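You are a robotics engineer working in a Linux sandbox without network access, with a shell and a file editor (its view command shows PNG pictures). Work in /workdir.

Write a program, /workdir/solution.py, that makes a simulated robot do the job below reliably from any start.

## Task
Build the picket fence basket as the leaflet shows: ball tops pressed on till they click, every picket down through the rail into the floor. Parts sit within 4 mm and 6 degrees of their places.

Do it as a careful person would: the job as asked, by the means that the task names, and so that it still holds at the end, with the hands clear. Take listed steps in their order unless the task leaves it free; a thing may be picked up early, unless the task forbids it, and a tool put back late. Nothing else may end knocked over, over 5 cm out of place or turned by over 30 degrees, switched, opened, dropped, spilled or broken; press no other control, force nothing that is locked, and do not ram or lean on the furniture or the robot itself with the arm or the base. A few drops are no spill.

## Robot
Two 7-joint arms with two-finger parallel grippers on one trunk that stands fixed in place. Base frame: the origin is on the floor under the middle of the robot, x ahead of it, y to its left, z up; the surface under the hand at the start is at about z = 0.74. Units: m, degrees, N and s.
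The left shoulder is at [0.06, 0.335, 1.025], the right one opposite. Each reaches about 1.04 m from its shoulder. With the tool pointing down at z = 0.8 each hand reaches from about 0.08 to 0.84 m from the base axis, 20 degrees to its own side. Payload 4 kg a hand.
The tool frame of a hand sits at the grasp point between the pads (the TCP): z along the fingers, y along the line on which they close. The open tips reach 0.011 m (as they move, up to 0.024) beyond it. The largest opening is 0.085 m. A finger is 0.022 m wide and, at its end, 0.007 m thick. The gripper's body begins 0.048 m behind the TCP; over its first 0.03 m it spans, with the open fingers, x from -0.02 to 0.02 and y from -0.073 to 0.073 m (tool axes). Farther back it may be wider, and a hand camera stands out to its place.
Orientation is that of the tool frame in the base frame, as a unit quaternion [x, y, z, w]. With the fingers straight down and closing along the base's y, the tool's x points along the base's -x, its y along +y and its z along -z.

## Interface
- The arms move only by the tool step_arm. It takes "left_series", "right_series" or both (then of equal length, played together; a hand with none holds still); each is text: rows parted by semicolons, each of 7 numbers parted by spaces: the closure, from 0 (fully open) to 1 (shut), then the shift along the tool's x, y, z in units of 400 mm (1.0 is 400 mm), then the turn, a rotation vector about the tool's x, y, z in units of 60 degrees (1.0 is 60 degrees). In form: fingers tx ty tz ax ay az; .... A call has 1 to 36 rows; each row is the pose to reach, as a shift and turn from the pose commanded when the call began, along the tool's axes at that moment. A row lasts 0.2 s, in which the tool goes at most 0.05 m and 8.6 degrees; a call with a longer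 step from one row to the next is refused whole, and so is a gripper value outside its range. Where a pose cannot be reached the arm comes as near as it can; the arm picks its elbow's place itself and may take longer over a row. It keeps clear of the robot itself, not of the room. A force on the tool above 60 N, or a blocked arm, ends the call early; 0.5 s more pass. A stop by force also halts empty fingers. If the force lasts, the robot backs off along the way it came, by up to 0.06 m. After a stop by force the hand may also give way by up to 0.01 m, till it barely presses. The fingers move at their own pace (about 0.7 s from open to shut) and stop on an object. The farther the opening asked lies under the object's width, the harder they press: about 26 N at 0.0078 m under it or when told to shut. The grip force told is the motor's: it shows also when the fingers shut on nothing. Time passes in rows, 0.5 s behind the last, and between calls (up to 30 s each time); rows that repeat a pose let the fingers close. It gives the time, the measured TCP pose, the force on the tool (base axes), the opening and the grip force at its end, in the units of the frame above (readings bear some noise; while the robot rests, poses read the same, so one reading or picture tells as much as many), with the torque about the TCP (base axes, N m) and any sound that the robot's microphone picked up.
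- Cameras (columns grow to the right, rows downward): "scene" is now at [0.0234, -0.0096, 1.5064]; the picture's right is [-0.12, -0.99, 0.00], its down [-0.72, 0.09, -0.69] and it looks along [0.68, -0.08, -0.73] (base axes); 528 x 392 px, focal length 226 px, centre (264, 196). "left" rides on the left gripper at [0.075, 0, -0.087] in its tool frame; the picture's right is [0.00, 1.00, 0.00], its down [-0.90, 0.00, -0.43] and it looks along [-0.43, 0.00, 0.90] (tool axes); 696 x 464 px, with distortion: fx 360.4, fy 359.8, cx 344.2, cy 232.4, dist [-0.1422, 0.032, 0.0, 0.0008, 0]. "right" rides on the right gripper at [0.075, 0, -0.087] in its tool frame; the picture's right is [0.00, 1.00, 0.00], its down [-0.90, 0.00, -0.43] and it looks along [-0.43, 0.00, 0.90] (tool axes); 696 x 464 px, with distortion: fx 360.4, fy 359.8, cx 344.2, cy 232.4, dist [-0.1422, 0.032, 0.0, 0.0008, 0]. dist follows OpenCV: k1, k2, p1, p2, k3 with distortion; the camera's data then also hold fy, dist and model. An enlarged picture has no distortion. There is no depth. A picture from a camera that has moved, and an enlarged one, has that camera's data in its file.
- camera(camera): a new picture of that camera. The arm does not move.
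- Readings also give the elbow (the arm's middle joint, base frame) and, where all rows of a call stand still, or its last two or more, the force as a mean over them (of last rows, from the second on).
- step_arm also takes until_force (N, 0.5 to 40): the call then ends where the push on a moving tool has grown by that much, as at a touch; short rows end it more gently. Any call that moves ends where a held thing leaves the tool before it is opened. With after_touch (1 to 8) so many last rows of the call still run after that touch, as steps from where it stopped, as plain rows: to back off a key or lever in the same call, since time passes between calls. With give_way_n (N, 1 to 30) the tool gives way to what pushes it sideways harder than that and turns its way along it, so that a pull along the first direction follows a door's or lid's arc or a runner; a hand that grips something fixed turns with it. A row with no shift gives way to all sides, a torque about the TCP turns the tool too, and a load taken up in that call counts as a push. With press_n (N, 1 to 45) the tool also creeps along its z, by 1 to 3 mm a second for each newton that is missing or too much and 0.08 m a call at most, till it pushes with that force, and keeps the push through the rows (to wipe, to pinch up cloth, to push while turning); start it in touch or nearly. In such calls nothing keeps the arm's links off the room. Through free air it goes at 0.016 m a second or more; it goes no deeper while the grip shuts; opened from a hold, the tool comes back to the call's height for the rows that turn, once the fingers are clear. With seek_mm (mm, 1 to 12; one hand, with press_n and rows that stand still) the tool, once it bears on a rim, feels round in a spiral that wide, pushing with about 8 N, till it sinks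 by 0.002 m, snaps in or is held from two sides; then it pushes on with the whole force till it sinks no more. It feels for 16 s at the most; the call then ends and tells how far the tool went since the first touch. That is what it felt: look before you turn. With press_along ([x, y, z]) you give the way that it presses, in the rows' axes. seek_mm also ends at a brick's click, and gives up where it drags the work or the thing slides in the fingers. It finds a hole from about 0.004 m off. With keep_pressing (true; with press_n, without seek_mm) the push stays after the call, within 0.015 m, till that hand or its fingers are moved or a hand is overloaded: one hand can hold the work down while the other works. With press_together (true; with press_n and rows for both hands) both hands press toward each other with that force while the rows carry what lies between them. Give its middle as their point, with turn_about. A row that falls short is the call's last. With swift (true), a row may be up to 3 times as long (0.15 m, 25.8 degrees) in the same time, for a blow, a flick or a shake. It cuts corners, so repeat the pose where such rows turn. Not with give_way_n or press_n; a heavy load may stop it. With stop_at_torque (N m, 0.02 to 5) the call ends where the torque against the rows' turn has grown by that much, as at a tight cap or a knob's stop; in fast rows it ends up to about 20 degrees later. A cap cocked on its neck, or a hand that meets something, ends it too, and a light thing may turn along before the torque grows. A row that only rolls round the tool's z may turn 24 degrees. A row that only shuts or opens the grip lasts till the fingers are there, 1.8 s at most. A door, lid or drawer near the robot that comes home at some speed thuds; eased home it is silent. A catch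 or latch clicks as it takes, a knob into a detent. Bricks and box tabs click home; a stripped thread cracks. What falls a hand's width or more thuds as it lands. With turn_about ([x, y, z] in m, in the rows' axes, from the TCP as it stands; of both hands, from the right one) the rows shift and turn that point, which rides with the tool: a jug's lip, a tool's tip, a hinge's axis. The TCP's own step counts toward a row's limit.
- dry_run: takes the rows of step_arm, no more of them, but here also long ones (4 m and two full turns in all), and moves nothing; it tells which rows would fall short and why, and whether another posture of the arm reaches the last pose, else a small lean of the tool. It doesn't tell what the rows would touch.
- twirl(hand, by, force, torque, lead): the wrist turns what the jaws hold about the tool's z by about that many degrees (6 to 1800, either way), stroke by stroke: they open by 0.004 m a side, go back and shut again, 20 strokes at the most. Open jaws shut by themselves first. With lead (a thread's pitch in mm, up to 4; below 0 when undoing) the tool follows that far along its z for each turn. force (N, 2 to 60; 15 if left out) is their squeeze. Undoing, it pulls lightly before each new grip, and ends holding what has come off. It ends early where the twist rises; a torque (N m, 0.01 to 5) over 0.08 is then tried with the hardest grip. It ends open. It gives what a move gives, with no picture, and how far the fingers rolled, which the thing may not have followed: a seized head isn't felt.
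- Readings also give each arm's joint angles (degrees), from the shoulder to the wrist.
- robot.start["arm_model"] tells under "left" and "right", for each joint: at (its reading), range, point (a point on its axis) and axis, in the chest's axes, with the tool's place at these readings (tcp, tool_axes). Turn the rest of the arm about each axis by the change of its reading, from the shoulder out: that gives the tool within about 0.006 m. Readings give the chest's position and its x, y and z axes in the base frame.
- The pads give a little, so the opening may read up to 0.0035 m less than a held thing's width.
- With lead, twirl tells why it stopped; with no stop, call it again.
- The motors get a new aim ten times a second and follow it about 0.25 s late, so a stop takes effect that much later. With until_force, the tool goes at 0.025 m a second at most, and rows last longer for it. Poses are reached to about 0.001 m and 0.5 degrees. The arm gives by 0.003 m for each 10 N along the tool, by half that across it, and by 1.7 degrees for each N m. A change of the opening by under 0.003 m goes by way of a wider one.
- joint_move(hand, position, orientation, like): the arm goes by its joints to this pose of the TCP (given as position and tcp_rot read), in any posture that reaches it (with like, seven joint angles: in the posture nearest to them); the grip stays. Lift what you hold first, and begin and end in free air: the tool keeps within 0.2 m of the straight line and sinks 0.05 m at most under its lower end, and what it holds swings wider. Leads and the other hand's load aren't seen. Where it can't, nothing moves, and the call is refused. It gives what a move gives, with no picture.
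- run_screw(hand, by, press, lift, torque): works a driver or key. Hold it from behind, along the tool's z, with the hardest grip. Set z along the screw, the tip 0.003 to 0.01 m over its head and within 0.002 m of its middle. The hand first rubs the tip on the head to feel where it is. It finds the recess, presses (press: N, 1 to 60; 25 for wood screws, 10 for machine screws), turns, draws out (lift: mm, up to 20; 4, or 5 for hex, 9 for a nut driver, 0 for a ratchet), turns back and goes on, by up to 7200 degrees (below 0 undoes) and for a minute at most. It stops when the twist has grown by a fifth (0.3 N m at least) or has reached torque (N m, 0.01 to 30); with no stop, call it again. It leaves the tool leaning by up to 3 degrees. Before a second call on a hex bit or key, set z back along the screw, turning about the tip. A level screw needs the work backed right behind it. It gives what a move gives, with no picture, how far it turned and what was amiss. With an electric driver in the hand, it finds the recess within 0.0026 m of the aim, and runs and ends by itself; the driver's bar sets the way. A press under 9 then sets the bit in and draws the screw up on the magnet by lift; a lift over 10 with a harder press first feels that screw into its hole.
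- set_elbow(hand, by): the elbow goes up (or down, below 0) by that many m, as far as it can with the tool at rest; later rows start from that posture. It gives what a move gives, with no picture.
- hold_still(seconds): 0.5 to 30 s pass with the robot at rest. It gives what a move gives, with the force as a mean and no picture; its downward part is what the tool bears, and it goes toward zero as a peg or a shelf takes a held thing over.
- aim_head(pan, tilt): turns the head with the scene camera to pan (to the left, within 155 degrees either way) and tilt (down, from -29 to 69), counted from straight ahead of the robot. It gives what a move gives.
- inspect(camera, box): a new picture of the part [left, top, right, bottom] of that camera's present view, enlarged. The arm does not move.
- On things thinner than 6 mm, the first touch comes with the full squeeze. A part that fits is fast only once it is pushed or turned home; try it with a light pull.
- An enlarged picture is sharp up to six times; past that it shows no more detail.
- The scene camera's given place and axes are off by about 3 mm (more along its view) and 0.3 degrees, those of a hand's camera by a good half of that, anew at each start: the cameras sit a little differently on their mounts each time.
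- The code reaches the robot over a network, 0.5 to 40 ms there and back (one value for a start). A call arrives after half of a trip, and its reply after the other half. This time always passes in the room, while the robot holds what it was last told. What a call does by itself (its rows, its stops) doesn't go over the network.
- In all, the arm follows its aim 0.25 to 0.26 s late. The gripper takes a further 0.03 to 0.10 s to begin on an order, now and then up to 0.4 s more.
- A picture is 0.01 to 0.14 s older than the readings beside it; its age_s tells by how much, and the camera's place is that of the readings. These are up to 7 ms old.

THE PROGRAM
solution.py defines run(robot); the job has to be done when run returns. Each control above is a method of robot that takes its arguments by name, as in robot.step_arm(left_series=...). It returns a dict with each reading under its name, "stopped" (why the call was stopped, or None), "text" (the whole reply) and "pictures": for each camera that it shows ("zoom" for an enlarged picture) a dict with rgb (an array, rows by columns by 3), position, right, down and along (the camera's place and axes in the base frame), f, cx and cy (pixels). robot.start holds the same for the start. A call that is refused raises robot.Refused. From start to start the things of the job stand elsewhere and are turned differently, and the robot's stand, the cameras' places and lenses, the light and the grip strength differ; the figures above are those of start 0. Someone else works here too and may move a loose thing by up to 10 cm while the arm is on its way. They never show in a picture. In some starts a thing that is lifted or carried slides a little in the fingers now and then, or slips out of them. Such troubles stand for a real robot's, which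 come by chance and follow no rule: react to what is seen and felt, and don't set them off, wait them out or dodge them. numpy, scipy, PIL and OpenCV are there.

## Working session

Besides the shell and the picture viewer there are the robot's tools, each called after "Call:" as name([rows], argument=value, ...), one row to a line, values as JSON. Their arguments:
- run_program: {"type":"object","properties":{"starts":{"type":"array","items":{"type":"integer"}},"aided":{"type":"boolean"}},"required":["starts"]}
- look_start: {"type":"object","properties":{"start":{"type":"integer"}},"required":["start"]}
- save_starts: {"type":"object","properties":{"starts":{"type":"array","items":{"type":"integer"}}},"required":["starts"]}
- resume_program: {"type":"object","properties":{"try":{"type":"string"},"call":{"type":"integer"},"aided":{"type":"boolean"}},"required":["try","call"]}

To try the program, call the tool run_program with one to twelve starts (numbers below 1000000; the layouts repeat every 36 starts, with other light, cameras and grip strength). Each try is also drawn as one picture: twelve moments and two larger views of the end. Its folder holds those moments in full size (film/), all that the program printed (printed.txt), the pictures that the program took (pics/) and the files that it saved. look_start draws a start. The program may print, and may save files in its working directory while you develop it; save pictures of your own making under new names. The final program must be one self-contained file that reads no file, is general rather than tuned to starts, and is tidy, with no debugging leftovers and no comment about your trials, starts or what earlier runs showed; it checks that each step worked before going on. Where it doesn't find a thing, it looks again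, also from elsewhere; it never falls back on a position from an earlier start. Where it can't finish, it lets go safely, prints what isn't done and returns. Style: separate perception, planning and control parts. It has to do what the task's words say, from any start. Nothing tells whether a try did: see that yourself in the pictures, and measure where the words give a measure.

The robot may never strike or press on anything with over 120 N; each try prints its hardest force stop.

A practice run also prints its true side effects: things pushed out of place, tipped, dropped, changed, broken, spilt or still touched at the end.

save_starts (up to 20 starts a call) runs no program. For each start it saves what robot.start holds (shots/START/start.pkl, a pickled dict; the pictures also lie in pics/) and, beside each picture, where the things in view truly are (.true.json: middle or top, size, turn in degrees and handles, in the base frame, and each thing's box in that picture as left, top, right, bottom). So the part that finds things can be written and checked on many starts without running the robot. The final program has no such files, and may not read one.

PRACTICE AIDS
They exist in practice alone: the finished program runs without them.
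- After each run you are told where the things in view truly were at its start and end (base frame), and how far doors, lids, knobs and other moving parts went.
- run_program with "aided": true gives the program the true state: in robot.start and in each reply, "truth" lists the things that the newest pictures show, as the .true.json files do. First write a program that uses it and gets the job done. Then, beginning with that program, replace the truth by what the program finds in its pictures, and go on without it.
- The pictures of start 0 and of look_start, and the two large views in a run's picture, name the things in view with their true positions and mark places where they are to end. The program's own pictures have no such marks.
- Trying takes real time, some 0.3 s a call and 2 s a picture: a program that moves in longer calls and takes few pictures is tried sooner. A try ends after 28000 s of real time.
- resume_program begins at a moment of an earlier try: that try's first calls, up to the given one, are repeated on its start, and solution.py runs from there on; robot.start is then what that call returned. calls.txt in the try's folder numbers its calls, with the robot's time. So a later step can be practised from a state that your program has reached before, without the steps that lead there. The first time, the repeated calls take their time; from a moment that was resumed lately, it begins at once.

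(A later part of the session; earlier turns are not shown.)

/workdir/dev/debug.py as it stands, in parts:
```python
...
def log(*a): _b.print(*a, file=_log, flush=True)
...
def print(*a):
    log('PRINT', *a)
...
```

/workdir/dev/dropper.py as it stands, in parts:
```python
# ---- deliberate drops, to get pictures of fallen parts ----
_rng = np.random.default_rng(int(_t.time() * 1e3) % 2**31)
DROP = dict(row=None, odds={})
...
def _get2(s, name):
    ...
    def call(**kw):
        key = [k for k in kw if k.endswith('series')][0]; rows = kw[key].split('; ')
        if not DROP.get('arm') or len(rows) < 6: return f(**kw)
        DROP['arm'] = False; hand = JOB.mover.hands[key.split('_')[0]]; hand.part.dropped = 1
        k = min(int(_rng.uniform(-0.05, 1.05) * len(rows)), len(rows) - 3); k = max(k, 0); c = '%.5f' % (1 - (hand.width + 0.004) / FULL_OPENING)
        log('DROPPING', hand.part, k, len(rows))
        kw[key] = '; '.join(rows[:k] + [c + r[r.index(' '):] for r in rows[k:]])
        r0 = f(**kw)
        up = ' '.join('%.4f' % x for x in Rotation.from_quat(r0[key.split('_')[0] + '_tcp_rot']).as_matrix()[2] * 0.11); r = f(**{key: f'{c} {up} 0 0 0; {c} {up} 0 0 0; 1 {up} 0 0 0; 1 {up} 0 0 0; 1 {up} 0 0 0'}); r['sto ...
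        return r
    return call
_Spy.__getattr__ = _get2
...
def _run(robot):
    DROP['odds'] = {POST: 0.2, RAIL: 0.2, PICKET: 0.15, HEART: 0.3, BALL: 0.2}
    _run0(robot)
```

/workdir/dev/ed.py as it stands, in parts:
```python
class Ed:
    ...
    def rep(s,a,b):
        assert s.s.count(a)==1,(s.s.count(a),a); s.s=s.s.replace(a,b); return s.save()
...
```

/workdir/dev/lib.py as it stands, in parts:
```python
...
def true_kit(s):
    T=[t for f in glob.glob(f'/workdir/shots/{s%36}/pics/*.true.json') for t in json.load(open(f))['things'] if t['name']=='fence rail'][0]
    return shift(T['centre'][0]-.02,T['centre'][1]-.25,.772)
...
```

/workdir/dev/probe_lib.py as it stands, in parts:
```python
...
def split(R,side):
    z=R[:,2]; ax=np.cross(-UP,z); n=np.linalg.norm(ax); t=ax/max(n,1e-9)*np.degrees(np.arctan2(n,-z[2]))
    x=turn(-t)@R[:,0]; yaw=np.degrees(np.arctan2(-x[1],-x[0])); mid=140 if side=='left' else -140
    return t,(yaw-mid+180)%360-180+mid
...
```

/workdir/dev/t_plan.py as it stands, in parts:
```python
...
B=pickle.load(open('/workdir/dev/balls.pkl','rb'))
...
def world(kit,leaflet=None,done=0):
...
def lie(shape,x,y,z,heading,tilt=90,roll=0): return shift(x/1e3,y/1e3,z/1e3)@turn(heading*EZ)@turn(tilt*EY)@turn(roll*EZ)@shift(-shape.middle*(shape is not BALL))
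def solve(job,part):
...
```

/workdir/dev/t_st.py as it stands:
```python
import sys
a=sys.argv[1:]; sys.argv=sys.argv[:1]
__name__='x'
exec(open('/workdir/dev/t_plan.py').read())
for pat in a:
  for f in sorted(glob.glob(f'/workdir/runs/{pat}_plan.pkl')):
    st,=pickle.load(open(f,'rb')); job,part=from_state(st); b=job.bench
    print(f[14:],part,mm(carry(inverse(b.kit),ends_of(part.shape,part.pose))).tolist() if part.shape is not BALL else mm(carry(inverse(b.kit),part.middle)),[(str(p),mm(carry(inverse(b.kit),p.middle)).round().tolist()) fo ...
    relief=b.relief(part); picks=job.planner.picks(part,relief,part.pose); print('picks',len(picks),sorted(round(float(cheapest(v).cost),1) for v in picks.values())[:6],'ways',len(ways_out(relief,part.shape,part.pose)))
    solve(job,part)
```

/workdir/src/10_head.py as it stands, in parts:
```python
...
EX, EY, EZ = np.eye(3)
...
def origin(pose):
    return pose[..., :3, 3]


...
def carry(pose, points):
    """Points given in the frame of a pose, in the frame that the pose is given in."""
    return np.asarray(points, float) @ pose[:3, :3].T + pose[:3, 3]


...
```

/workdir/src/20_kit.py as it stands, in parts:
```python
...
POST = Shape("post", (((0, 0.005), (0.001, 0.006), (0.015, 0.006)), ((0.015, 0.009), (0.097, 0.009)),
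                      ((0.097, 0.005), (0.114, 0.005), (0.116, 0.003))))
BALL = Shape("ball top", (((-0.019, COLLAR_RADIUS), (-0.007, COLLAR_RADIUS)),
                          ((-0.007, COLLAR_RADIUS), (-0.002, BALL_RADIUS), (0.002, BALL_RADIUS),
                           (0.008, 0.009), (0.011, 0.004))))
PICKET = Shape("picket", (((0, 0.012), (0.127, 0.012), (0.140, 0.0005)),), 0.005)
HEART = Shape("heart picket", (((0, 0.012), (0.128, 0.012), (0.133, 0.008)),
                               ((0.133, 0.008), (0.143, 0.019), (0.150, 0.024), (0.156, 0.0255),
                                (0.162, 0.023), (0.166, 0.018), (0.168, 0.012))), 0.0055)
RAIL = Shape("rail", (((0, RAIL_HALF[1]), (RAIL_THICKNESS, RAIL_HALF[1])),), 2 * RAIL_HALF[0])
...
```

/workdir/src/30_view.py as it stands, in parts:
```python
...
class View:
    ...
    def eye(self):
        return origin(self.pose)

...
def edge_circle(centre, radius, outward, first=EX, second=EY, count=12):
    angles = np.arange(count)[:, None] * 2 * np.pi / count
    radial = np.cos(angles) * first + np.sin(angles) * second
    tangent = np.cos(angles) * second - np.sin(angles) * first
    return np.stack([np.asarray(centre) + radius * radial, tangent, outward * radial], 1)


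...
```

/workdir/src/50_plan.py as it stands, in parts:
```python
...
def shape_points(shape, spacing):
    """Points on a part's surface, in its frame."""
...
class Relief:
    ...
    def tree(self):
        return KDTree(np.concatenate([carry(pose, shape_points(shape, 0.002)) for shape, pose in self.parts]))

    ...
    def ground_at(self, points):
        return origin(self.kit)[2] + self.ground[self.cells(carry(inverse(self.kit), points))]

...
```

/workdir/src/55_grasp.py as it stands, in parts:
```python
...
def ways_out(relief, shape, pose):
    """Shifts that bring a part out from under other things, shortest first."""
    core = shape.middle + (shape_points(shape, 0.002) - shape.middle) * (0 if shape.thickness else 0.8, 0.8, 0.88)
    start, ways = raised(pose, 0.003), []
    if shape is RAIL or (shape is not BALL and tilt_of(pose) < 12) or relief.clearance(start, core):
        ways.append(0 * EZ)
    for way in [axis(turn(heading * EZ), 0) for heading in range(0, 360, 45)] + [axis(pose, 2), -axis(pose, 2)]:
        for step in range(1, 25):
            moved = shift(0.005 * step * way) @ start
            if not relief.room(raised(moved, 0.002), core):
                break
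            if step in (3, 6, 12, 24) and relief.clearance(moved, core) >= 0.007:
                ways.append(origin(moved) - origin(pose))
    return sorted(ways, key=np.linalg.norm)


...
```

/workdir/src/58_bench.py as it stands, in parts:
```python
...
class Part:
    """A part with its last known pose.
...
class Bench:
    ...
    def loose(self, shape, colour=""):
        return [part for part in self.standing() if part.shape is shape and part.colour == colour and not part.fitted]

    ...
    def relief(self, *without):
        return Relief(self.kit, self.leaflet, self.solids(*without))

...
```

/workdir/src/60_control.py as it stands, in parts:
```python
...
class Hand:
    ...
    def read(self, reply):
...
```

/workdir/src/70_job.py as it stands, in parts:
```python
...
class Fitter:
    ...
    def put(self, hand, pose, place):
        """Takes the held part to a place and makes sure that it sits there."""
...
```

```bash
cd /workdir/dev; python - <<'EOF'
from ed import Ed
e=Ed('55_grasp.py')
e.rep('''    """Shifts that bring a part out from under other things, shortest first."""
    core = shape.middle + (shape_points(shape, 0.002) - shape.middle) * (0 if shape.thickness else 0.8, 0.8, 0.88)
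''','''    """Shifts that bring a part out from under other things, shortest first."""
    slimming = (0, 0.8, 0.88) if shape.thickness else (0.55, 0.55, 0.8)
    core = shape.middle + (shape_points(shape, 0.002) - shape.middle) * slimming
''')
e.rep("    return sorted(ways, key=np.linalg.norm)\n","    return sorted(ways, key=np.linalg.norm) or [0 * EZ]\n")
s=open('dropper.py').read()
a=s.index("        kw[key] = '; '.join(rows[:k]"); b=s.index("        return r\n    return call")
s=s[:a]+'''        kw[key] = '; '.join(rows[:k] + [c + r[r.index(' '):] for r in rows[k:k + 2]])
        r0 = f(**kw)
        h = 0.11 if r0[key.split('_')[0] + '_position'][2] < 0.99 else 0.0
        up = ' '.join('%.4f' % x for x in Rotation.from_quat(r0[key.split('_')[0] + '_tcp_rot']).as_matrix()[2] * h); r = f(**{key: f'{c} {up} 0 0 0; {c} {up} 0 0 0; 1 {up} 0 0 0; 1 {up} 0 0 0; 1 {up} 0 0 0'}); r['stopped'] = 'dropped'
'''+s[b:]
s=s.replace("len(rows) - 3); k = max","len(rows) - 2); k = max").replace("{POST: 0.2, RAIL: 0.2, PICKET: 0.15, HEART: 0.3, BALL: 0.2}","{POST: 0.15, RAIL: 0.3, PICKET: 0.2, HEART: 0.4, BALL: 0.2}")
s=s.replace("_rng = np.random.default_rng(int(_t.time() * 1e3) % 2**31)","_rng = np.random.default_rng()")
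open('dropper.py','w').write(s)
EOF
python t_st.py '016_start21/171'
cat > t_rand.py <<'EOF'
import sys
a=sys.argv[1:]; sys.argv=sys.argv[:1]
__name__='x'
exec(open('/workdir/dev/t_plan.py').read())
def case(kind,seed):
    rng=np.random.default_rng(seed); shape={'post':POST,'picket':PICKET,'ball':BALL}[kind]; lay=int(rng.integers(36))
    done={POST:rng.integers(0,4),BALL:rng.integers(5,9),PICKET:rng.integers(9,19)}[shape]
    if done==18: shape=HEART
    job=world(true_kit(lay),B[lay][0] if lay in B else None,done); b=job.bench
    if shape is BALL: b.parts.append(Part(BALL,np.eye(4)))
    col=b.places[done].colour
    part=b.loose(shape,col)[0]; relief=b.relief(part)
    while True:
        x=rng.uniform(-190,130); y={POST:rng.uniform(-130,330),BALL:rng.uniform(-250,250)}.get(shape,rng.uniform(-330,130))
        g=(relief.ground_at(carry(b.kit,(x/1e3,y/1e3,0)))-.772)*1e3
        aa=(x,y,g+{POST:9,BALL:12}.get(shape,2.6),rng.uniform(0,360),81.6 if shape is BALL else 90)
        pose=b.kit@lie(shape,*aa); P=carry(pose,shape_points(shape,0.002))
        if (P[:,2]>relief.ground_at(P)-0.001).all() and relief.tree.query(P)[0].min()>0.0015 and (shape is not BALL or np.ptp(relief.ground_at(origin(pose)+edge_circle(0*EZ,.004,1)[:,0]))==0): break
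    part.put(pose); print('==',kind,seed,'lay',lay,'done',done,np.round(aa).astype(int).tolist(),flush=True)
    return job,part
if a:
  for seed in (range(int(a[1]),int(a[2])) if len(a)==3 and int(a[2])-int(a[1])>20 else map(int,a[1:])):
    solve(*case(a[0],seed))
EOF
export OMP_NUM_THREADS=1 OPENBLAS_NUM_THREADS=1; nohup sh -c 'python t_rand.py post 0 50 > /tmp/r_post.txt 2>&1; python t_rand.py ball 0 50 > /tmp/r_ball.txt 2>&1' >/dev/null 2>&1 &
nohup sh -c 'python t_rand.py picket 0 80 > /tmp/r_picket.txt 2>&1' >/dev/null 2>&1 &
sleep 45; cat /tmp/r_post.txt /tmp/r_picket.txt | cut -c1-130; cd ..; dev/build.sh dev/debug.py dev/dropper.py dev/collect.py; python dev/lint.py | head -2
```

```text
016_start21/171_plan.pkl post [[-115.5, 193.4, -11.0], [-37.9, 124.2, -11.0]] [('ball top', [-183.0, -201.0, -5.0]), ('ball top', [98.0, -141.0, -5.0]), ('ball top', [-146.0, 1.0, -5.0]), ('ball top', [-115.0, 78.0, -5.0])]
picks 8 [8.8, 9.1, 17.1, 18.2, 18.2, 18.7] ways 2
    post 16.3 left HANDOVER -> [-64. -88.] step 2 tilt 0; 9.1+4.1 lean 21 8 g [-0.  -0.2 39.7] way 0
== post 0 lay 30 done 2 [-177, -122, -11, 218, 90]
    post 5.2 left HANDOVER -> [-64. -88.] step 2 tilt 0; 1.7+0.4 lean 15 15 g [ 0.   4.7 29.3] way 0
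== post 1 lay 17 done 2 [-59, 123, -11, 194, 90]
    post 16.8 PUSH left [-19.9  -2.    0. ] with None lean 0
    post 15.8 right -> [-64.  88.] step 2 tilt 0; 8.2+4.7 lean 45 45 g [ 0.   0.3 77.6] way 0
   27s
== post 2 lay 30 done 1 [-172, -4, -11, 54, 90]
    post 6.1 left HANDOVER -> [64. 88.] step 2 tilt 0; 1.0+0.8 lean 0 22 g [ 0.   7.5 27. ] way 0
== post 3 lay 29 done 0 [28, 247, -11, 316, 90]
    post 6.5 left HANDOVER -> [ 64. -88.] step 2 tilt 0; 1.3+0.8 lean 0 22 g [-0.  -7.5 42. ] way 0
== post 4 lay 26 done 3 [-134, 271, 13, 172, 90]
    post 5.7 left HANDOVER -> [-64.  88.] step 2 tilt 0; 1.7+0.1 lean 15 8 g [ 0.   4.7 29.3] way 0
== post 5 lay 24 done 3 [-25, 1, 9, 147, 90]
    post 4.8 left HANDOVER -> [-64.  88.] step 2 tilt 0; 1.3+0.1 lean 0 8 g [ 0.   7.5 27. ] way 0
== post 6 lay 16 done 2 [-72, 42, 9, 243, 90]
    post 6.1 left HANDOVER -> [-64. -88.] step 2 tilt 0; 2.6+0.4 lean 15 15 g [ 0.   4.7 29.3] way 0
== post 7 lay 34 done 2 [58, -26, 9, 2, 90]
== picket 0 lay 30 done 11 [-177, 90, -17, 218, 90]
    white picket 7.9 right HANDOVER -> [64.  0.] step 5 tilt 0; 2.0+1.6 lean 0 15 g [ 2.1  0.  58. ] way 0
== picket 1 lay 17 done 18 [-59, 17, 3, 194, 90]
    red heart picket 20.7 right HANDOVER -> [-64.   0.] step 6 tilt 0; 13.7+4.0 lean 30 0 g [ -3.4   0.  107.5] way [-116.6  -28.5
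== picket 2 lay 30 done 11 [71, 5, 3, 68, 90]
    NO WAY
== picket 3 lay 29 done 11 [66, -131, -17, 172, 90]
    white picket 8.5 right HANDOVER -> [64.  0.] step 5 tilt 0; 2.7+1.2 lean 15 0 g [-0.7  0.  37.3] way 0
== picket 4 lay 26 done 14 [117, -90, -17, 231, 90]
    pink picket 9.4 right HANDOVER -> [64. 43.] step 6 tilt 0; 3.1+1.6 lean 0 15 g [ 2.1  0.  14. ] way 0
== picket 5 lay 24 done 17 [-176, -30, -17, 84, 90]
    pink picket 7.4 left HANDOVER -> [-64. -43.] step 6 tilt 0; 2.0+1.2 lean 0 0 g [ 2.1  0.  14. ] way 0
== picket 6 lay 16 done 12 [-72, -39, 3, 243, 90]
    NO WAY
== picket 7 lay 34 done 17 [103, -101, -17, 89, 90]
    pink picket 7.0 right HANDOVER -> [-64. -43.] step 6 tilt 0; 2.3+1.2 lean 0 0 g [-2.1  0.  14. ] way 0
== picket 8 lay 25 done 18 [-147, -162, 6, 166, 90]
    red heart picket 5.8 right HANDOVER -> [-64.   0.] step 6 tilt 0; 2.2+0.0 lean 0 0 g [ 7.  0. 35.] way 0
== picket 9 lay 15 done 11 [104, -107, -17, 23, 90]
    white picket 11.5 right HANDOVER -> [64.  0.] step 5 tilt 0; 6.8+1.3 lean 15 8 g [ 0.7  0.  79.7] way 0
== picket 10 lay 27 done 11 [-92, -182, -17, 102, 90]
    white picket 24.9 PUSH right [   9.  -139.7    0. ] with pink picket lean 0
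    white picket 7.0 right HANDOVER -> [64.  0.] step 5 tilt 0; 2.0+1.2 lean 0 0 g [-2.1  0.  35. ] way 0
== picket 11 lay 4 done 13 [-13, -58, 3, 85, 90]
2619 solution.py
undefined {'describe', 'log', 'mm'}
unused ['run']
```

Call:
run_program(starts=[25,26,28,32,33,34,35,16], aided=true)

```text
start 25: the program ran to its end; ended at 1557 s after 711 calls; force stops 0; side effects: none; picture: runs/017_start25/film.png
truly, at the start (base frame, m): fence rail middle [0.52, 0.28, 0.77], turned -90.0 degrees; fence post middle [0.36, 0.361, 0.813], turned -90.0 degrees; fence post middle [0.36, 0.307, 0.813], turned -90.0 degrees; fence post middle [0.36, 0.253, 0.813], turned -90.0 degrees; fence post middle [0.36, 0.199, 0.813], turned -90.0 degrees; fence picket middle [0.452, -0.195, 0.822], turned -90.0 degrees; heart picket middle [0.541, -0.195, 0.836], turned -90.0 degrees; fence picket middle [0.362, -0.14, 0.822], turned -90.0 degrees; fence picket middle [0.452, -0.14, 0.822], turned -90.0 degrees; fence picket middle [0.542, -0.14, 0.822], turned -90.0 degrees; fence picket middle [0.542, -0.305, 0.822], turned -90.0 degrees; fence picket middle [0.362, -0.25, 0.822], turned -90.0 degrees; fence picket middle [0.452, -0.25, 0.822], turned -90.0 degrees; fence picket middle [0.542, -0.25, 0.822], turned -90.0 degrees; fence picket middle [0.362, -0.195, 0.822], turned -90.0 degrees; ball top middle [0.326, 0.058, 0.767], turned 167.0 degrees
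truly, at the end (base frame, m): fence rail middle [0.5, 0.031, 0.858], turned -90.0 degrees; fence post middle [0.564, 0.119, 0.815], turned -48.0 degrees; fence post middle [0.565, -0.057, 0.815], turned -105.0 degrees; fence post middle [0.437, -0.058, 0.815], turned -105.0 degrees; fence post middle [0.436, 0.118, 0.815], turned -94.0 degrees; fence picket middle [0.436, -0.013, 0.826], turned -90.0 degrees; heart picket middle [0.436, 0.03, 0.84], turned -90.0 degrees; fence picket middle [0.564, 0.074, 0.826], turned -90.0 degrees; fence picket middle [0.564, -0.012, 0.826], turned -90.0 degrees; fence picket middle [0.479, -0.057, 0.826], turned -180.0 degrees; fence picket middle [0.436, 0.073, 0.826], turned 90.0 degrees; fence picket middle [0.564, 0.031, 0.826], turned -90.0 degrees; fence picket middle [0.478, 0.118, 0.826], turned 0.0 degrees; fence picket middle [0.522, -0.058, 0.826], turned 0.0 degrees; fence picket middle [0.521, 0.118, 0.826], turned -180.0 degrees; ball top middle [0.565, -0.057, 0.877], turned -145.0 degrees

start 26: the program ran to its end; ended at 1546 s after 641 calls; force stops 0; side effects: none; picture: runs/017_start26/film.png
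truly, at the start (base frame, m): fence rail middle [0.57, 0.18, 0.77], turned -90.0 degrees; fence post middle [0.41, 0.261, 0.813], turned -90.0 degrees; fence post middle [0.41, 0.207, 0.813], turned -90.0 degrees; fence post middle [0.41, 0.153, 0.813], turned -90.0 degrees; fence post middle [0.41, 0.099, 0.813], turned -90.0 degrees; fence picket middle [0.502, -0.295, 0.822], turned -90.0 degrees; heart picket middle [0.591, -0.295, 0.836], turned -90.0 degrees; fence picket middle [0.412, -0.24, 0.822], turned -90.0 degrees; fence picket middle [0.502, -0.24, 0.822], turned -90.0 degrees; fence picket middle [0.592, -0.24, 0.822], turned -90.0 degrees; fence picket middle [0.592, -0.405, 0.822], turned -90.0 degrees; fence picket middle [0.412, -0.35, 0.822], turned -90.0 degrees; fence picket middle [0.502, -0.35, 0.822], turned -90.0 degrees; fence picket middle [0.592, -0.35, 0.822], turned -90.0 degrees; fence picket middle [0.412, -0.295, 0.822], turned -90.0 degrees; ball top middle [0.354, 0.062, 0.767], turned 121.0 degrees
truly, at the end (base frame, m): fence rail middle [0.551, -0.07, 0.858], turned 90.0 degrees; fence post middle [0.487, 0.018, 0.815], turned -101.0 degrees; fence post middle [0.615, 0.018, 0.815], turned -57.0 degrees; fence post middle [0.487, -0.158, 0.815], turned -105.0 degrees; fence post middle [0.615, -0.158, 0.815], turned -79.0 degrees; fence picket middle [0.486, -0.027, 0.826], turned -90.0 degrees; heart picket middle [0.486, -0.07, 0.84], turned 90.0 degrees; fence picket middle [0.615, -0.026, 0.826], turned -90.0 degrees; fence picket middle [0.615, -0.112, 0.826], turned -90.0 degrees; fence picket middle [0.529, -0.157, 0.826], turned 0.0 degrees; fence picket middle [0.486, -0.112, 0.826], turned -90.0 degrees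; fence picket middle [0.529, 0.019, 0.826], turned 0.0 degrees; fence picket middle [0.572, 0.018, 0.826], turned 0.0 degrees; fence picket middle [0.572, -0.158, 0.826], turned 0.0 degrees; fence picket middle [0.615, -0.069, 0.826], turned -90.0 degrees; ball top middle [0.615, -0.158, 0.877], turned 75.0 degrees

start 28: the program ran to its end; ended at 1749 s after 554 calls; force stops 0; side effects: none; picture: runs/017_start28/film.png
truly, at the start (base frame, m): fence rail middle [0.52, 0.33, 0.77], turned -90.0 degrees; fence post middle [0.36, 0.411, 0.813], turned -90.0 degrees; fence post middle [0.36, 0.357, 0.813], turned -90.0 degrees; fence post middle [0.36, 0.303, 0.813], turned -90.0 degrees; fence post middle [0.36, 0.249, 0.813], turned -90.0 degrees; fence picket middle [0.452, -0.145, 0.822], turned -90.0 degrees; heart picket middle [0.541, -0.145, 0.836], turned -90.0 degrees; fence picket middle [0.362, -0.09, 0.822], turned -90.0 degrees; fence picket middle [0.452, -0.09, 0.822], turned -90.0 degrees; fence picket middle [0.542, -0.09, 0.822], turned -90.0 degrees; fence picket middle [0.542, -0.255, 0.822], turned -90.0 degrees; fence picket middle [0.362, -0.2, 0.822], turned -90.0 degrees; fence picket middle [0.452, -0.2, 0.822], turned -90.0 degrees; fence picket middle [0.542, -0.2, 0.822], turned -90.0 degrees; fence picket middle [0.362, -0.145, 0.822], turned -90.0 degrees; ball top middle [0.306, 0.116, 0.767], turned 18.0 degrees
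truly, at the end (base frame, m): fence rail middle [0.5, 0.08, 0.858], turned -90.0 degrees; fence post middle [0.436, -0.008, 0.815], turned -135.0 degrees; fence post middle [0.564, 0.168, 0.815], turned -107.0 degrees; fence post middle [0.564, -0.008, 0.815], turned 84.0 degrees; fence post middle [0.436, 0.168, 0.815], turned -65.0 degrees; fence picket middle [0.436, 0.124, 0.826], turned -90.0 degrees; heart picket middle [0.436, 0.081, 0.84], turned -90.0 degrees; fence picket middle [0.564, 0.123, 0.826], turned -90.0 degrees; fence picket middle [0.565, 0.037, 0.826], turned -90.0 degrees; fence picket middle [0.521, -0.007, 0.826], turned 180.0 degrees; fence picket middle [0.436, 0.037, 0.826], turned -90.0 degrees; fence picket middle [0.564, 0.08, 0.826], turned -90.0 degrees; fence picket middle [0.479, 0.169, 0.826], turned 0.0 degrees; fence picket middle [0.48, -0.008, 0.826], turned 0.0 degrees; fence picket middle [0.521, 0.168, 0.826], turned 180.0 degrees; ball top middle [0.564, -0.008, 0.877], turned 45.0 degrees

start 32: the program ran to its end; ended at 1747 s after 622 calls; force stops 0; side effects: pf ball on the floor; picture: runs/017_start32/film.png
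truly, at the start (base frame, m): fence rail middle [0.62, 0.33, 0.77], turned -90.0 degrees; fence post middle [0.46, 0.411, 0.813], turned -90.0 degrees; fence post middle [0.46, 0.357, 0.813], turned -90.0 degrees; fence post middle [0.46, 0.303, 0.813], turned -90.0 degrees; fence post middle [0.46, 0.249, 0.813], turned -90.0 degrees; fence picket middle [0.552, -0.145, 0.822], turned -90.0 degrees; heart picket middle [0.641, -0.145, 0.836], turned -90.0 degrees; fence picket middle [0.462, -0.09, 0.822], turned -90.0 degrees; fence picket middle [0.552, -0.09, 0.822], turned -90.0 degrees; fence picket middle [0.642, -0.09, 0.822], turned -90.0 degrees; fence picket middle [0.642, -0.255, 0.822], turned -90.0 degrees; fence picket middle [0.462, -0.2, 0.822], turned -90.0 degrees; fence picket middle [0.552, -0.2, 0.822], turned -90.0 degrees; fence picket middle [0.642, -0.2, 0.822], turned -90.0 degrees; fence picket middle [0.462, -0.145, 0.822], turned -90.0 degrees; ball top middle [0.382, 0.295, 0.755], turned -99.0 degrees
truly, at the end (base frame, m): fence rail middle [0.598, 0.08, 0.858], turned -90.0 degrees; fence post middle [0.535, 0.169, 0.815], turned -123.0 degrees; fence post middle [0.534, -0.007, 0.815], turned -127.0 degrees; fence post middle [0.663, 0.168, 0.815], turned -79.0 degrees; fence post middle [0.662, -0.008, 0.815], turned -94.0 degrees; fence picket middle [0.663, 0.123, 0.826], turned -90.0 degrees; heart picket middle [0.628, -0.146, 0.847], turned -90.0 degrees; fence picket middle [0.535, 0.123, 0.826], turned -90.0 degrees; fence picket middle [0.663, 0.037, 0.826], turned -90.0 degrees; fence picket middle [0.577, -0.007, 0.826], turned 180.0 degrees; fence picket middle [0.534, 0.038, 0.826], turned -90.0 degrees;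 fence picket middle [0.663, 0.08, 0.826], turned -90.0 degrees; fence picket middle [0.62, 0.169, 0.826], turned 0.0 degrees; fence picket middle [0.619, -0.007, 0.826], turned 180.0 degrees; fence picket middle [0.577, 0.169, 0.826], turned 180.0 degrees; ball top middle [0.663, 0.168, 0.877], turned -104.0 degrees

start 33: the program ran to its end; ended at 2122 s after 924 calls; force stops 0; side effects: none; picture: runs/017_start33/film.png
truly, at the start (base frame, m): fence rail middle [0.52, 0.28, 0.77], turned -90.0 degrees; fence post middle [0.36, 0.361, 0.813], turned -90.0 degrees; fence post middle [0.36, 0.307, 0.813], turned -90.0 degrees; fence post middle [0.36, 0.253, 0.813], turned -90.0 degrees; fence post middle [0.36, 0.199, 0.813], turned -90.0 degrees; fence picket middle [0.452, -0.195, 0.822], turned -90.0 degrees; heart picket middle [0.541, -0.195, 0.836], turned -90.0 degrees; fence picket middle [0.362, -0.14, 0.822], turned -90.0 degrees; fence picket middle [0.452, -0.14, 0.822], turned -90.0 degrees; fence picket middle [0.542, -0.14, 0.822], turned -90.0 degrees; fence picket middle [0.542, -0.305, 0.822], turned -90.0 degrees; fence picket middle [0.362, -0.25, 0.822], turned -90.0 degrees; fence picket middle [0.452, -0.25, 0.822], turned -90.0 degrees; fence picket middle [0.542, -0.25, 0.822], turned -90.0 degrees; fence picket middle [0.362, -0.195, 0.822], turned -90.0 degrees; ball top middle [0.304, -0.044, 0.767], turned 39.0 degrees
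truly, at the end (base frame, m): fence rail middle [0.479, 0.021, 0.858], turned -95.0 degrees; fence post middle [0.55, 0.103, 0.815], turned 29.0 degrees; fence post middle [0.408, -0.061, 0.815], turned -173.0 degrees; fence post middle [0.422, 0.114, 0.815], turned 8.0 degrees; fence post middle [0.535, -0.072, 0.815], turned -151.0 degrees; fence picket middle [0.428, -0.196, 0.822], turned -92.0 degrees; heart picket middle [0.517, -0.2, 0.836], turned -92.0 degrees; fence picket middle [0.38, -0.142, 0.827], turned -94.0 degrees; fence picket middle [0.43, -0.141, 0.822], turned -92.0 degrees; fence picket middle [0.492, -0.069, 0.826], turned -5.0 degrees; fence picket middle [0.508, -0.31, 0.822], turned -92.0 degrees; fence picket middle [0.335, -0.247, 0.822], turned -92.0 degrees; fence picket middle [0.507, 0.107, 0.826], turned -4.0 degrees; fence picket middle [0.543, 0.015, 0.826], turned 85.0 degrees; fence picket middle [0.465, 0.111, 0.826], turned 175.0 degrees; ball top middle [0.55, 0.103, 0.877], turned 78.0 degrees
ay leads to where the hand has to go")
<run_path>.Setback: no way leads to where the hand has to go

start 34: the program ran to its end; ended at 1337 s after 559 calls; force stops 0; side effects: none; picture: runs/017_start34/film.png
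truly, at the start (base frame, m): fence rail middle [0.47, 0.28, 0.77], turned -90.0 degrees; fence post middle [0.31, 0.361, 0.813], turned -90.0 degrees; fence post middle [0.31, 0.307, 0.813], turned -90.0 degrees; fence post middle [0.31, 0.253, 0.813], turned -90.0 degrees; fence post middle [0.31, 0.199, 0.813], turned -90.0 degrees; fence picket middle [0.402, -0.195, 0.822], turned -90.0 degrees; heart picket middle [0.491, -0.195, 0.836], turned -90.0 degrees; fence picket middle [0.312, -0.14, 0.822], turned -90.0 degrees; fence picket middle [0.402, -0.14, 0.822], turned -90.0 degrees; fence picket middle [0.492, -0.14, 0.822], turned -90.0 degrees; fence picket middle [0.492, -0.305, 0.822], turned -90.0 degrees; fence picket middle [0.312, -0.25, 0.822], turned -90.0 degrees; fence picket middle [0.402, -0.25, 0.822], turned -90.0 degrees; fence picket middle [0.492, -0.25, 0.822], turned -90.0 degrees; fence picket middle [0.312, -0.195, 0.822], turned -90.0 degrees; ball top middle [0.261, 0.119, 0.767], turned -66.0 degrees
truly, at the end (base frame, m): fence rail middle [0.451, 0.03, 0.858], turned -90.0 degrees; fence post middle [0.388, 0.119, 0.815], turned -116.0 degrees; fence post middle [0.388, -0.057, 0.815], turned -124.0 degrees; fence post middle [0.516, 0.118, 0.815], turned -81.0 degrees; fence post middle [0.515, -0.058, 0.815], turned -79.0 degrees; fence picket middle [0.515, -0.013, 0.826], turned -90.0 degrees; heart picket middle [0.387, 0.031, 0.84], turned -90.0 degrees; fence picket middle [0.388, 0.073, 0.826], turned -90.0 degrees; fence picket middle [0.516, 0.073, 0.826], turned -90.0 degrees; fence picket middle [0.515, 0.03, 0.826], turned -90.0 degrees; fence picket middle [0.387, -0.013, 0.826], turned 90.0 degrees;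 fence picket middle [0.473, 0.118, 0.826], turned 180.0 degrees; fence picket middle [0.431, 0.118, 0.826], turned 180.0 degrees; fence picket middle [0.472, -0.058, 0.826], turned 0.0 degrees; fence picket middle [0.588, -0.03, 0.742], turned 180.0 degrees; ball top middle [0.515, -0.058, 0.877], turned -40.0 degrees

start 35: the program ran to its end; ended at 1594 s after 523 calls; force stops 0; side effects: none; picture: runs/017_start35/film.png
truly, at the start (base frame, m): fence rail middle [0.52, 0.33, 0.77], turned -90.0 degrees; fence post middle [0.36, 0.411, 0.813], turned -90.0 degrees; fence post middle [0.36, 0.357, 0.813], turned -90.0 degrees; fence post middle [0.36, 0.303, 0.813], turned -90.0 degrees; fence post middle [0.36, 0.249, 0.813], turned -90.0 degrees; fence picket middle [0.452, -0.145, 0.822], turned -90.0 degrees; heart picket middle [0.541, -0.145, 0.836], turned -90.0 degrees; fence picket middle [0.362, -0.09, 0.822], turned -90.0 degrees; fence picket middle [0.452, -0.09, 0.822], turned -90.0 degrees; fence picket middle [0.542, -0.09, 0.822], turned -90.0 degrees; fence picket middle [0.542, -0.255, 0.822], turned -90.0 degrees; fence picket middle [0.362, -0.2, 0.822], turned -90.0 degrees; fence picket middle [0.452, -0.2, 0.822], turned -90.0 degrees; fence picket middle [0.542, -0.2, 0.822], turned -90.0 degrees; fence picket middle [0.362, -0.145, 0.822], turned -90.0 degrees; ball top middle [0.325, 0.062, 0.767], turned 40.0 degrees
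truly, at the end (base frame, m): fence rail middle [0.501, 0.08, 0.858], turned -90.0 degrees; fence post middle [0.437, 0.168, 0.815], turned -120.0 degrees; fence post middle [0.565, 0.167, 0.815], turned -105.0 degrees; fence post middle [0.564, -0.009, 0.815], turned -105.0 degrees; fence post middle [0.436, -0.008, 0.815], turned -105.0 degrees; fence picket middle [0.437, 0.123, 0.826], turned -90.0 degrees; heart picket middle [0.437, 0.08, 0.84], turned 89.0 degrees; fence picket middle [0.565, 0.122, 0.826], turned -90.0 degrees; fence picket middle [0.564, 0.036, 0.826], turned -90.0 degrees; fence picket middle [0.522, -0.009, 0.826], turned 180.0 degrees; fence picket middle [0.436, 0.037, 0.826], turned -90.0 degrees; fence picket middle [0.48, 0.167, 0.826], turned 180.0 degrees; fence picket middle [0.48, -0.008, 0.826], turned 0.0 degrees; fence picket middle [0.564, 0.08, 0.826], turned -90.0 degrees; fence picket middle [0.522, 0.168, 0.826], turned 180.0 degrees; ball top middle [0.564, -0.009, 0.877], turned 70.0 degrees

start 16: the program ran to its end; ended at 645 s after 219 calls; force stops 0; side effects: none; picture: runs/017_start16/film.png
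truly, at the start (base frame, m): fence rail middle [0.52, 0.28, 0.77], turned -90.0 degrees; fence post middle [0.36, 0.361, 0.813], turned -90.0 degrees; fence post middle [0.36, 0.307, 0.813], turned -90.0 degrees; fence post middle [0.36, 0.253, 0.813], turned -90.0 degrees; fence post middle [0.36, 0.199, 0.813], turned -90.0 degrees; fence picket middle [0.452, -0.195, 0.822], turned -90.0 degrees; heart picket middle [0.541, -0.195, 0.836], turned -90.0 degrees; fence picket middle [0.362, -0.14, 0.822], turned -90.0 degrees; fence picket middle [0.452, -0.14, 0.822], turned -90.0 degrees; fence picket middle [0.542, -0.14, 0.822], turned -90.0 degrees; fence picket middle [0.542, -0.305, 0.822], turned -90.0 degrees; fence picket middle [0.362, -0.25, 0.822], turned -90.0 degrees; fence picket middle [0.452, -0.25, 0.822], turned -90.0 degrees; fence picket middle [0.542, -0.25, 0.822], turned -90.0 degrees; fence picket middle [0.362, -0.195, 0.822], turned -90.0 degrees; ball top middle [0.41, 0.324, 0.767], turned -52.0 degrees
truly, at the end (base frame, m): fence rail middle [0.52, 0.28, 0.77], turned -90.0 degrees; fence post middle [0.564, 0.118, 0.815], turned -105.0 degrees; fence post middle [0.564, -0.058, 0.815], turned -105.0 degrees; fence post middle [0.436, -0.058, 0.815], turned -105.0 degrees; fence post middle [0.383, 0.117, 0.761], turned -178.0 degrees; fence picket middle [0.452, -0.195, 0.822], turned -90.0 degrees; heart picket middle [0.54, -0.195, 0.836], turned -90.0 degrees; fence picket middle [0.362, -0.14, 0.822], turned -90.0 degrees; fence picket middle [0.452, -0.14, 0.822], turned -90.0 degrees; fence picket middle [0.542, -0.14, 0.822], turned -90.0 degrees; fence picket middle [0.542, -0.305, 0.822], turned -90.0 degrees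; fence picket middle [0.362, -0.25, 0.822], turned -90.0 degrees; fence picket middle [0.452, -0.25, 0.822], turned -90.0 degrees; fence picket middle [0.542, -0.25, 0.822], turned -90.0 degrees; fence picket middle [0.362, -0.195, 0.822], turned -90.0 degrees; ball top middle [0.355, -0.015, 0.767], turned -99.0 degrees
```

```bash
cd /workdir; cat > dev/story.sh <<'EOF'
#!/bin/bash
# story.sh RUN START [width]: drops and recoveries only
f=/workdir/runs/$1_start$2/log.txt; echo "## $2"
awk '/^  #/{n=$1} /PLAN|DROPPING|FELL|SEARCH|EXAMINE|PRINT|pusher|REFUSED|Error|^spot|PRESS|GAUGE|leant/{ if(/FELL/&&s[$0]++)next; print n, $0}' $f | sed 's/np.float64//; s/array//g; s/PRINT Setback: /!! /; s/ picket//; s/  */ /g; s/ g \[[^]]*\]//; s/ way 0//' | awk '/DROPPING|!!|PRINT/{f=2} /HANDOVER|PUSH|step 0/{f=f>1?f:1} f>0{if(!(/slipped/&&d))print; d=/DROPPING/; if(/PLAN/&&!/step 0|PUSH/)f--}' | cut -c1-${3:-115}
EOF
chmod +x dev/story.sh; for s in 25 26 28; do dev/story.sh 017 $s | grep -v SEARCH; done
```

```text
## 25
#50 DROPPING post 12 14
#62 FELL post [ 56.8 -79.1 48. ] 12 -102.0 [0.761, 0.88]
#70 EXAMINE post [ 57.1 -79.2 47.8] tilt 12.1 slant 0.19 share 0.91 paint 1.00
#70 PLAN post 0.1 right -> [-64. 88.] step 2 tilt 0; 0.0+0.1 lean 5 8
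#81 PLAN post 1.0 left -> [ 64. -88.] step 2 tilt 0; 0.0+0.0 lean 0 0
#103 DROPPING post 6 13
#115 FELL post [-17.6 162. 11. ] 90 -155.0 [0.77, 0.796]
#123 EXAMINE post [-17. 162.1 10.5] tilt 90.1 slant -1.00 share 0.95 paint 1.00
#123 PLAN post 7.0 left HANDOVER -> [64. 88.] step 2 tilt 0; 3.3+0.4 lean 21 15
#144 PLAN post 1.0 left -> [-64. -88.] step 2 tilt 0; 0.0+0.0 lean 0 0
#214 DROPPING ball top 11 14
#224 spot [489.6 119. 784. ] 1.3063919114420872 None
#247 PLAN white 2.5 right -> [21. 88.] step 5 tilt 0; 0.1+1.4 lean 8 8
#259 PLAN white 2.3 right -> [-21. 88.] step 5 tilt 0; 0.3+1.4 lean 0 0
#276 DROPPING white 9 16
#288 FELL white [ -5.5 -187.1 -18. ] 90 -174.0 [0.752, 0.757]
#296 EXAMINE white [ -5.6 -187.5 -18. ] tilt 90.2 slant -0.00 share 0.84 paint 1.00
#296 PLAN white 29.2 PUSH right [ -5.4 -179.9 0. ] with pink picket lean 0
#305 pusher early 25.5 True
#328 GAUGE 26.0
#397 !! the pink doesn't go in.
#433 EXAMINE white [ -5.5 -187.6 -18. ] tilt 90.3 slant -0.01 share 0.80 paint 1.00
#433 PLAN white 26.7 PUSH right [ -5. -169.9 0. ] with pink picket lean 0
#438 DROPPING pink 0 17
#450 FELL pink [-138.4 -169.4 50. ] 2 -90.0 [0.752, 0.892]
#458 EXAMINE pink [-138.7 -169.5 48.2] tilt 2.3 slant -0.00 share 0.94 paint 1.00
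#458 PLAN white 26.7 PUSH right [ -5. -169.9 0. ] with pink picket lean 0
#467 pusher early 0.0 True
#485 FELL white [ -17.4 -354.1 -18. ] 90 179.0 [0.752, 0.757]
#485 EXAMINE white [ -15.5 -354.1 -15.2] tilt 87.5 slant 0.02 share 0.42 paint 1.00
#505 EXAMINE white [ -16.8 -353.2 -18.3] tilt 90.0 slant 0.00 share 0.80 paint 1.00
#505 PLAN white 13.3 right -> [-120. 10.6] step 0 tilt 90; 2.0+2.0 lean 0 0
#523 FELL white [-153.7 -50.3 -18. ] 90 151.0 [0.752, 0.757]
#523 EXAMINE white [-153.1 -49.3 -18. ] tilt 89.9 slant -0.01 share 0.82 paint 1.00
#523 PLAN white 9.1 left HANDOVER -> [-140. -280.] step 0 tilt 0; 2.3+0.0 lean 0 0
#544 PLAN white 1.3 right -> [64. 0.] step 5 tilt 0; 0.0+1.2 lean 0 0
#557 PLAN white 2.2 right -> [ 21. -88.] step 5 tilt 0; 0.4+1.3 lean 8 8
#613 DROPPING pink 10 15
#625 FELL pink [-82.6 -24.7 50. ] 1 90.0 [0.752, 0.892]
#634 EXAMINE pink [-82.3 -24.3 48.1] tilt 0.8 slant -0.00 share 0.86 paint 1.00
#634 PLAN pink 11.4 right -> [-140. -170.] step 0 tilt 0; 4.3+4.0 lean 1 0
#644 PLAN pink 1.3 right -> [-64. 43.] step 6 tilt 0; 0.0+1.2 lean 0 0
#656 PLAN pink 1.4 right -> [-64. -43.] step 6 tilt 0; 0.0+1.2 lean 0 0
#711 PRINT Not done: the ball top at (-64, 88) mm from the floor's middle.
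## 26
#44 PLAN ball top 20.6 PUSH right [ -0. -80. 0.] with pink lean 16
#49 DROPPING pink 1 21
#62 FELL pink [ 39.9 -335.2 50.2] 0 -90.0 [0.752, 0.892]
#71 EXAMINE pink [ 40.2 -335.2 48.1] tilt 0.0 slant 0.00 share 0.90 paint 1.00
#71 PLAN ball top 20.6 PUSH right [ -0. -80. 0.] with pink lean 16
#80 pusher early 0.5 True
#94 PLAN post 2.0 left -> [ 64. -88.] step 2 tilt 0; 0.4+0.4 lean 15 15
#106 PLAN post 0.0 left -> [64. 88.] step 2 tilt 0; 0.0+0.0 lean 0 0
#148 DROPPING rail 7 13
#160 FELL rail [-27.9 152.6 49.2] 42 -80.0 [0.752, 0.891]
#170 EXAMINE rail [-28. 152. 49.6] tilt 41.5 slant -0.66 share 0.82 paint 1.00
#170 PLAN rail 3.6 left -> [0. 0.] step 3 tilt 0; 2.8+0.0 lean 41 0
#186 PLAN ball top 1.3 right -> [ 64. -88.] step 4 tilt 0; 0.0+0.3 lean 0 0
#194 DROPPING ball top 11 17
#205 spot [ 505. -192.8 763.8] 1.090074449893407 (([ -41.7, -126.8, -8. ]), (81.6))
#205 PLAN ball top 1.6 right -> [ 64. -88.] step 4 tilt 0; 0.0+0.3 lean 0 0
#216 PLAN ball top 5.5 right -> [64. 88.] step 4 tilt 0; 2.5+3.0 lean 0 0
#233 DROPPING ball top 13 15
#244 spot [ 441.7 -291. 763.8] 0.7171866547170844 (([-108.7, -222.6, -8. ]), (81.6))
#244 PLAN ball top 23.3 PUSH right [ -0.1 -110. 0. ] with pink lean 16
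#253 pusher early 0.2 True
#267 PLAN ball top 14.1 right -> [-155. -50.] step 0 tilt 82; 1.7+0.8 lean 0 0
#283 PLAN ball top 13.1 right -> [-64. -88.] step 4 tilt 0; 7.0+5.3 lean 44 38
#294 PLAN ball top 23.3 PUSH right [-130. 0.1 0. ] with pink lean 22
#302 pusher early 0.0 True
#324 GAUGE 1.4
#360 PLAN ball top 24.8 PUSH right [-36.5 47.6 0. ] with pink lean 16
#369 pusher early -0.8 True
#383 PLAN ball top 13.8 right -> [-155. 50.] step 0 tilt 82; 1.2+1.2 lean 15 15
#399 PLAN ball top 13.3 right -> [-64. 88.] step 4 tilt 0; 8.0+4.2 lean 52 30
#444 DROPPING white 12 17
#456 FELL white [ 43.3 -51.3 69.2] 17 -92.0 [0.772, 0.91]
#465 EXAMINE white [ 43.4 -51.4 67.7] tilt 16.7 slant 0.14 share 0.84 paint 1.00
#465 PLAN white 6.6 right -> [64. 0.] step 5 tilt 0; 5.2+1.3 lean 21 8
#479 PLAN white 2.1 right -> [ 21. -88.] step 5 tilt 0; 0.3+1.2 lean 0 0
#534 DROPPING pink 5 14
#546 FELL pink [ -56.6 -125.4 70.2] 18 -90.0 [0.772, 0.912]
#554 EXAMINE pink [ -56.1 -125.6 68.5] tilt 18.4 slant 0.31 share 0.92 paint 1.00
#554 PLAN pink 7.0 right HANDOVER -> [-64. 43.] step 6 tilt 0; 3.2+1.3 lean 27 8
#576 PLAN pink 2.5 right -> [-64. -43.] step 6 tilt 0; 0.0+1.2 lean 0 0
#596 DROPPING red heart 3 14
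#608 FELL red heart [ -49.5 -205.4 7.2] 90 -94.0 [0.775, 0.782]
#617 EXAMINE red heart [ -48.8 -205.5 5.9] tilt 89.4 slant 0.02 share 0.67 paint 0.98
#617 PLAN red heart 5.2 right HANDOVER -> [-64. 0.] step 6 tilt 0; 1.3+0.0 lean 0 0
## 28
#44 PLAN ball top 14.9 right -> [-145. -45.] step 0 tilt 0; 4.2+6.9 lean 29 52
#63 PLAN post 1.0 left -> [ 64. -88.] step 2 tilt 0; 0.0+0.0 lean 0 0
#69 DROPPING post 15 17
#81 FELL post [191.7 -56.4 -22.7] 90 -172.0 [0.736, 0.762]
#89 EXAMINE post [191.4 -56.5 -23.1] tilt 89.9 slant -0.52 share 0.93 paint 1.00
#89 PLAN post 5.2 left HANDOVER -> [ 64. -88.] step 2 tilt 0; 1.4+0.0 lean 15 0
#110 PLAN post 1.0 left -> [64. 88.] step 2 tilt 0; 0.0+0.0 lean 0 0
#137 DROPPING post 2 8
#149 FELL post [-155.2 9.8 -10.7] 90 -133.0 [0.749, 0.773]
#157 EXAMINE post [-155. 10.1 -10.5] tilt 90.0 slant 0.28 share 0.93 paint 1.00
#157 PLAN post 7.9 right HANDOVER -> [-64. 88.] step 2 tilt 0; 2.2+0.8 lean 0 22
#186 spot [558.8 164.1 783.7] 0.24050532407948444 None
#209 PLAN rail 1.2 left -> [0. 0.] step 3 tilt 0; 0.0+0.0 lean 0 0
#216 DROPPING rail 4 14
#228 FELL rail [ 20.9 224.7 -1.7] 0 -90.0 [0.766, 0.774]
#238 EXAMINE rail [ 21. 224.5 -1.6] tilt 0.1 slant -0.00 share 0.91 paint 1.00
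#238 PLAN rail 0.2 left -> [0. 0.] step 3 tilt 0; 0.0+0.0 lean 0 0
#252 PLAN ball top 1.0 left -> [ 64. -88.] step 4 tilt 0; 0.1+0.4 lean 8 8
#269 DROPPING ball top 11 15
#280 spot [524.7 138. 783.7] 1.1500515160882094 (([23.4, 57.6, 19. ]), (0.0))
#280 PLAN ball top 4.9 right -> [64. 88.] step 4 tilt 0; 0.7+2.5 lean 15 15
#287 !! the fingers missed the ball top.
#294 PLAN ball top 3.9 right -> [64. 88.] step 4 tilt 0; 1.6+1.8 lean 23 23
#306 PLAN white 3.5 right -> [21. 88.] step 5 tilt 0; 0.4+2.0 lean 15 15
#337 DROPPING white 9 16
#349 FELL white [ 57.7 -116.3 -17.7] 90 -90.0 [0.752, 0.757]
#357 EXAMINE white [ 57.3 -115.8 -18.3] tilt 90.8 slant 0.02 share 0.75 paint 1.00
#357 PLAN white 31.1 PUSH right [-190. -0.8 0. ] with pink picket lean 15
#365 pusher early 0 False
#384 FELL white [-130.3 -116.2 -17.7] 90 -88.0 [0.752, 0.757]
#384 EXAMINE white [-130.3 -116.2 -18.1] tilt 90.9 slant 0.00 share 0.84 paint 1.00
#384 PLAN white 10.2 left HANDOVER -> [-140. -225.] step 0 tilt 0; 2.1+0.0 lean 0 0
#404 PLAN white 1.5 right -> [64. 0.] step 5 tilt 0; 0.1+1.4 lean 8 8
#416 PLAN white 2.3 right -> [ 21. -88.] step 5 tilt 0; 0.3+1.2 lean 0 0
#469 DROPPING pink 0 14
#481 FELL pink [ -47.4 -225.3 50.3] 3 -90.0 [0.752, 0.892]
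#489 EXAMINE pink [ -47.5 -224.8 48.5] tilt 2.7 slant -0.00 share 0.94 paint 1.00
#489 PLAN pink 1.4 right -> [-64. 43.] step 6 tilt 0; 0.0+1.2 lean 0 0
#502 PLAN pink 1.5 right -> [-64. -43.] step 6 tilt 0; 0.0+1.2 lean 0 0
#554 PRINT Not done: the ball top at (-64, -88) mm from the floor's middle.
#554 PRINT Not done: the ball top at (-64, 88) mm from the floor's middle.
```

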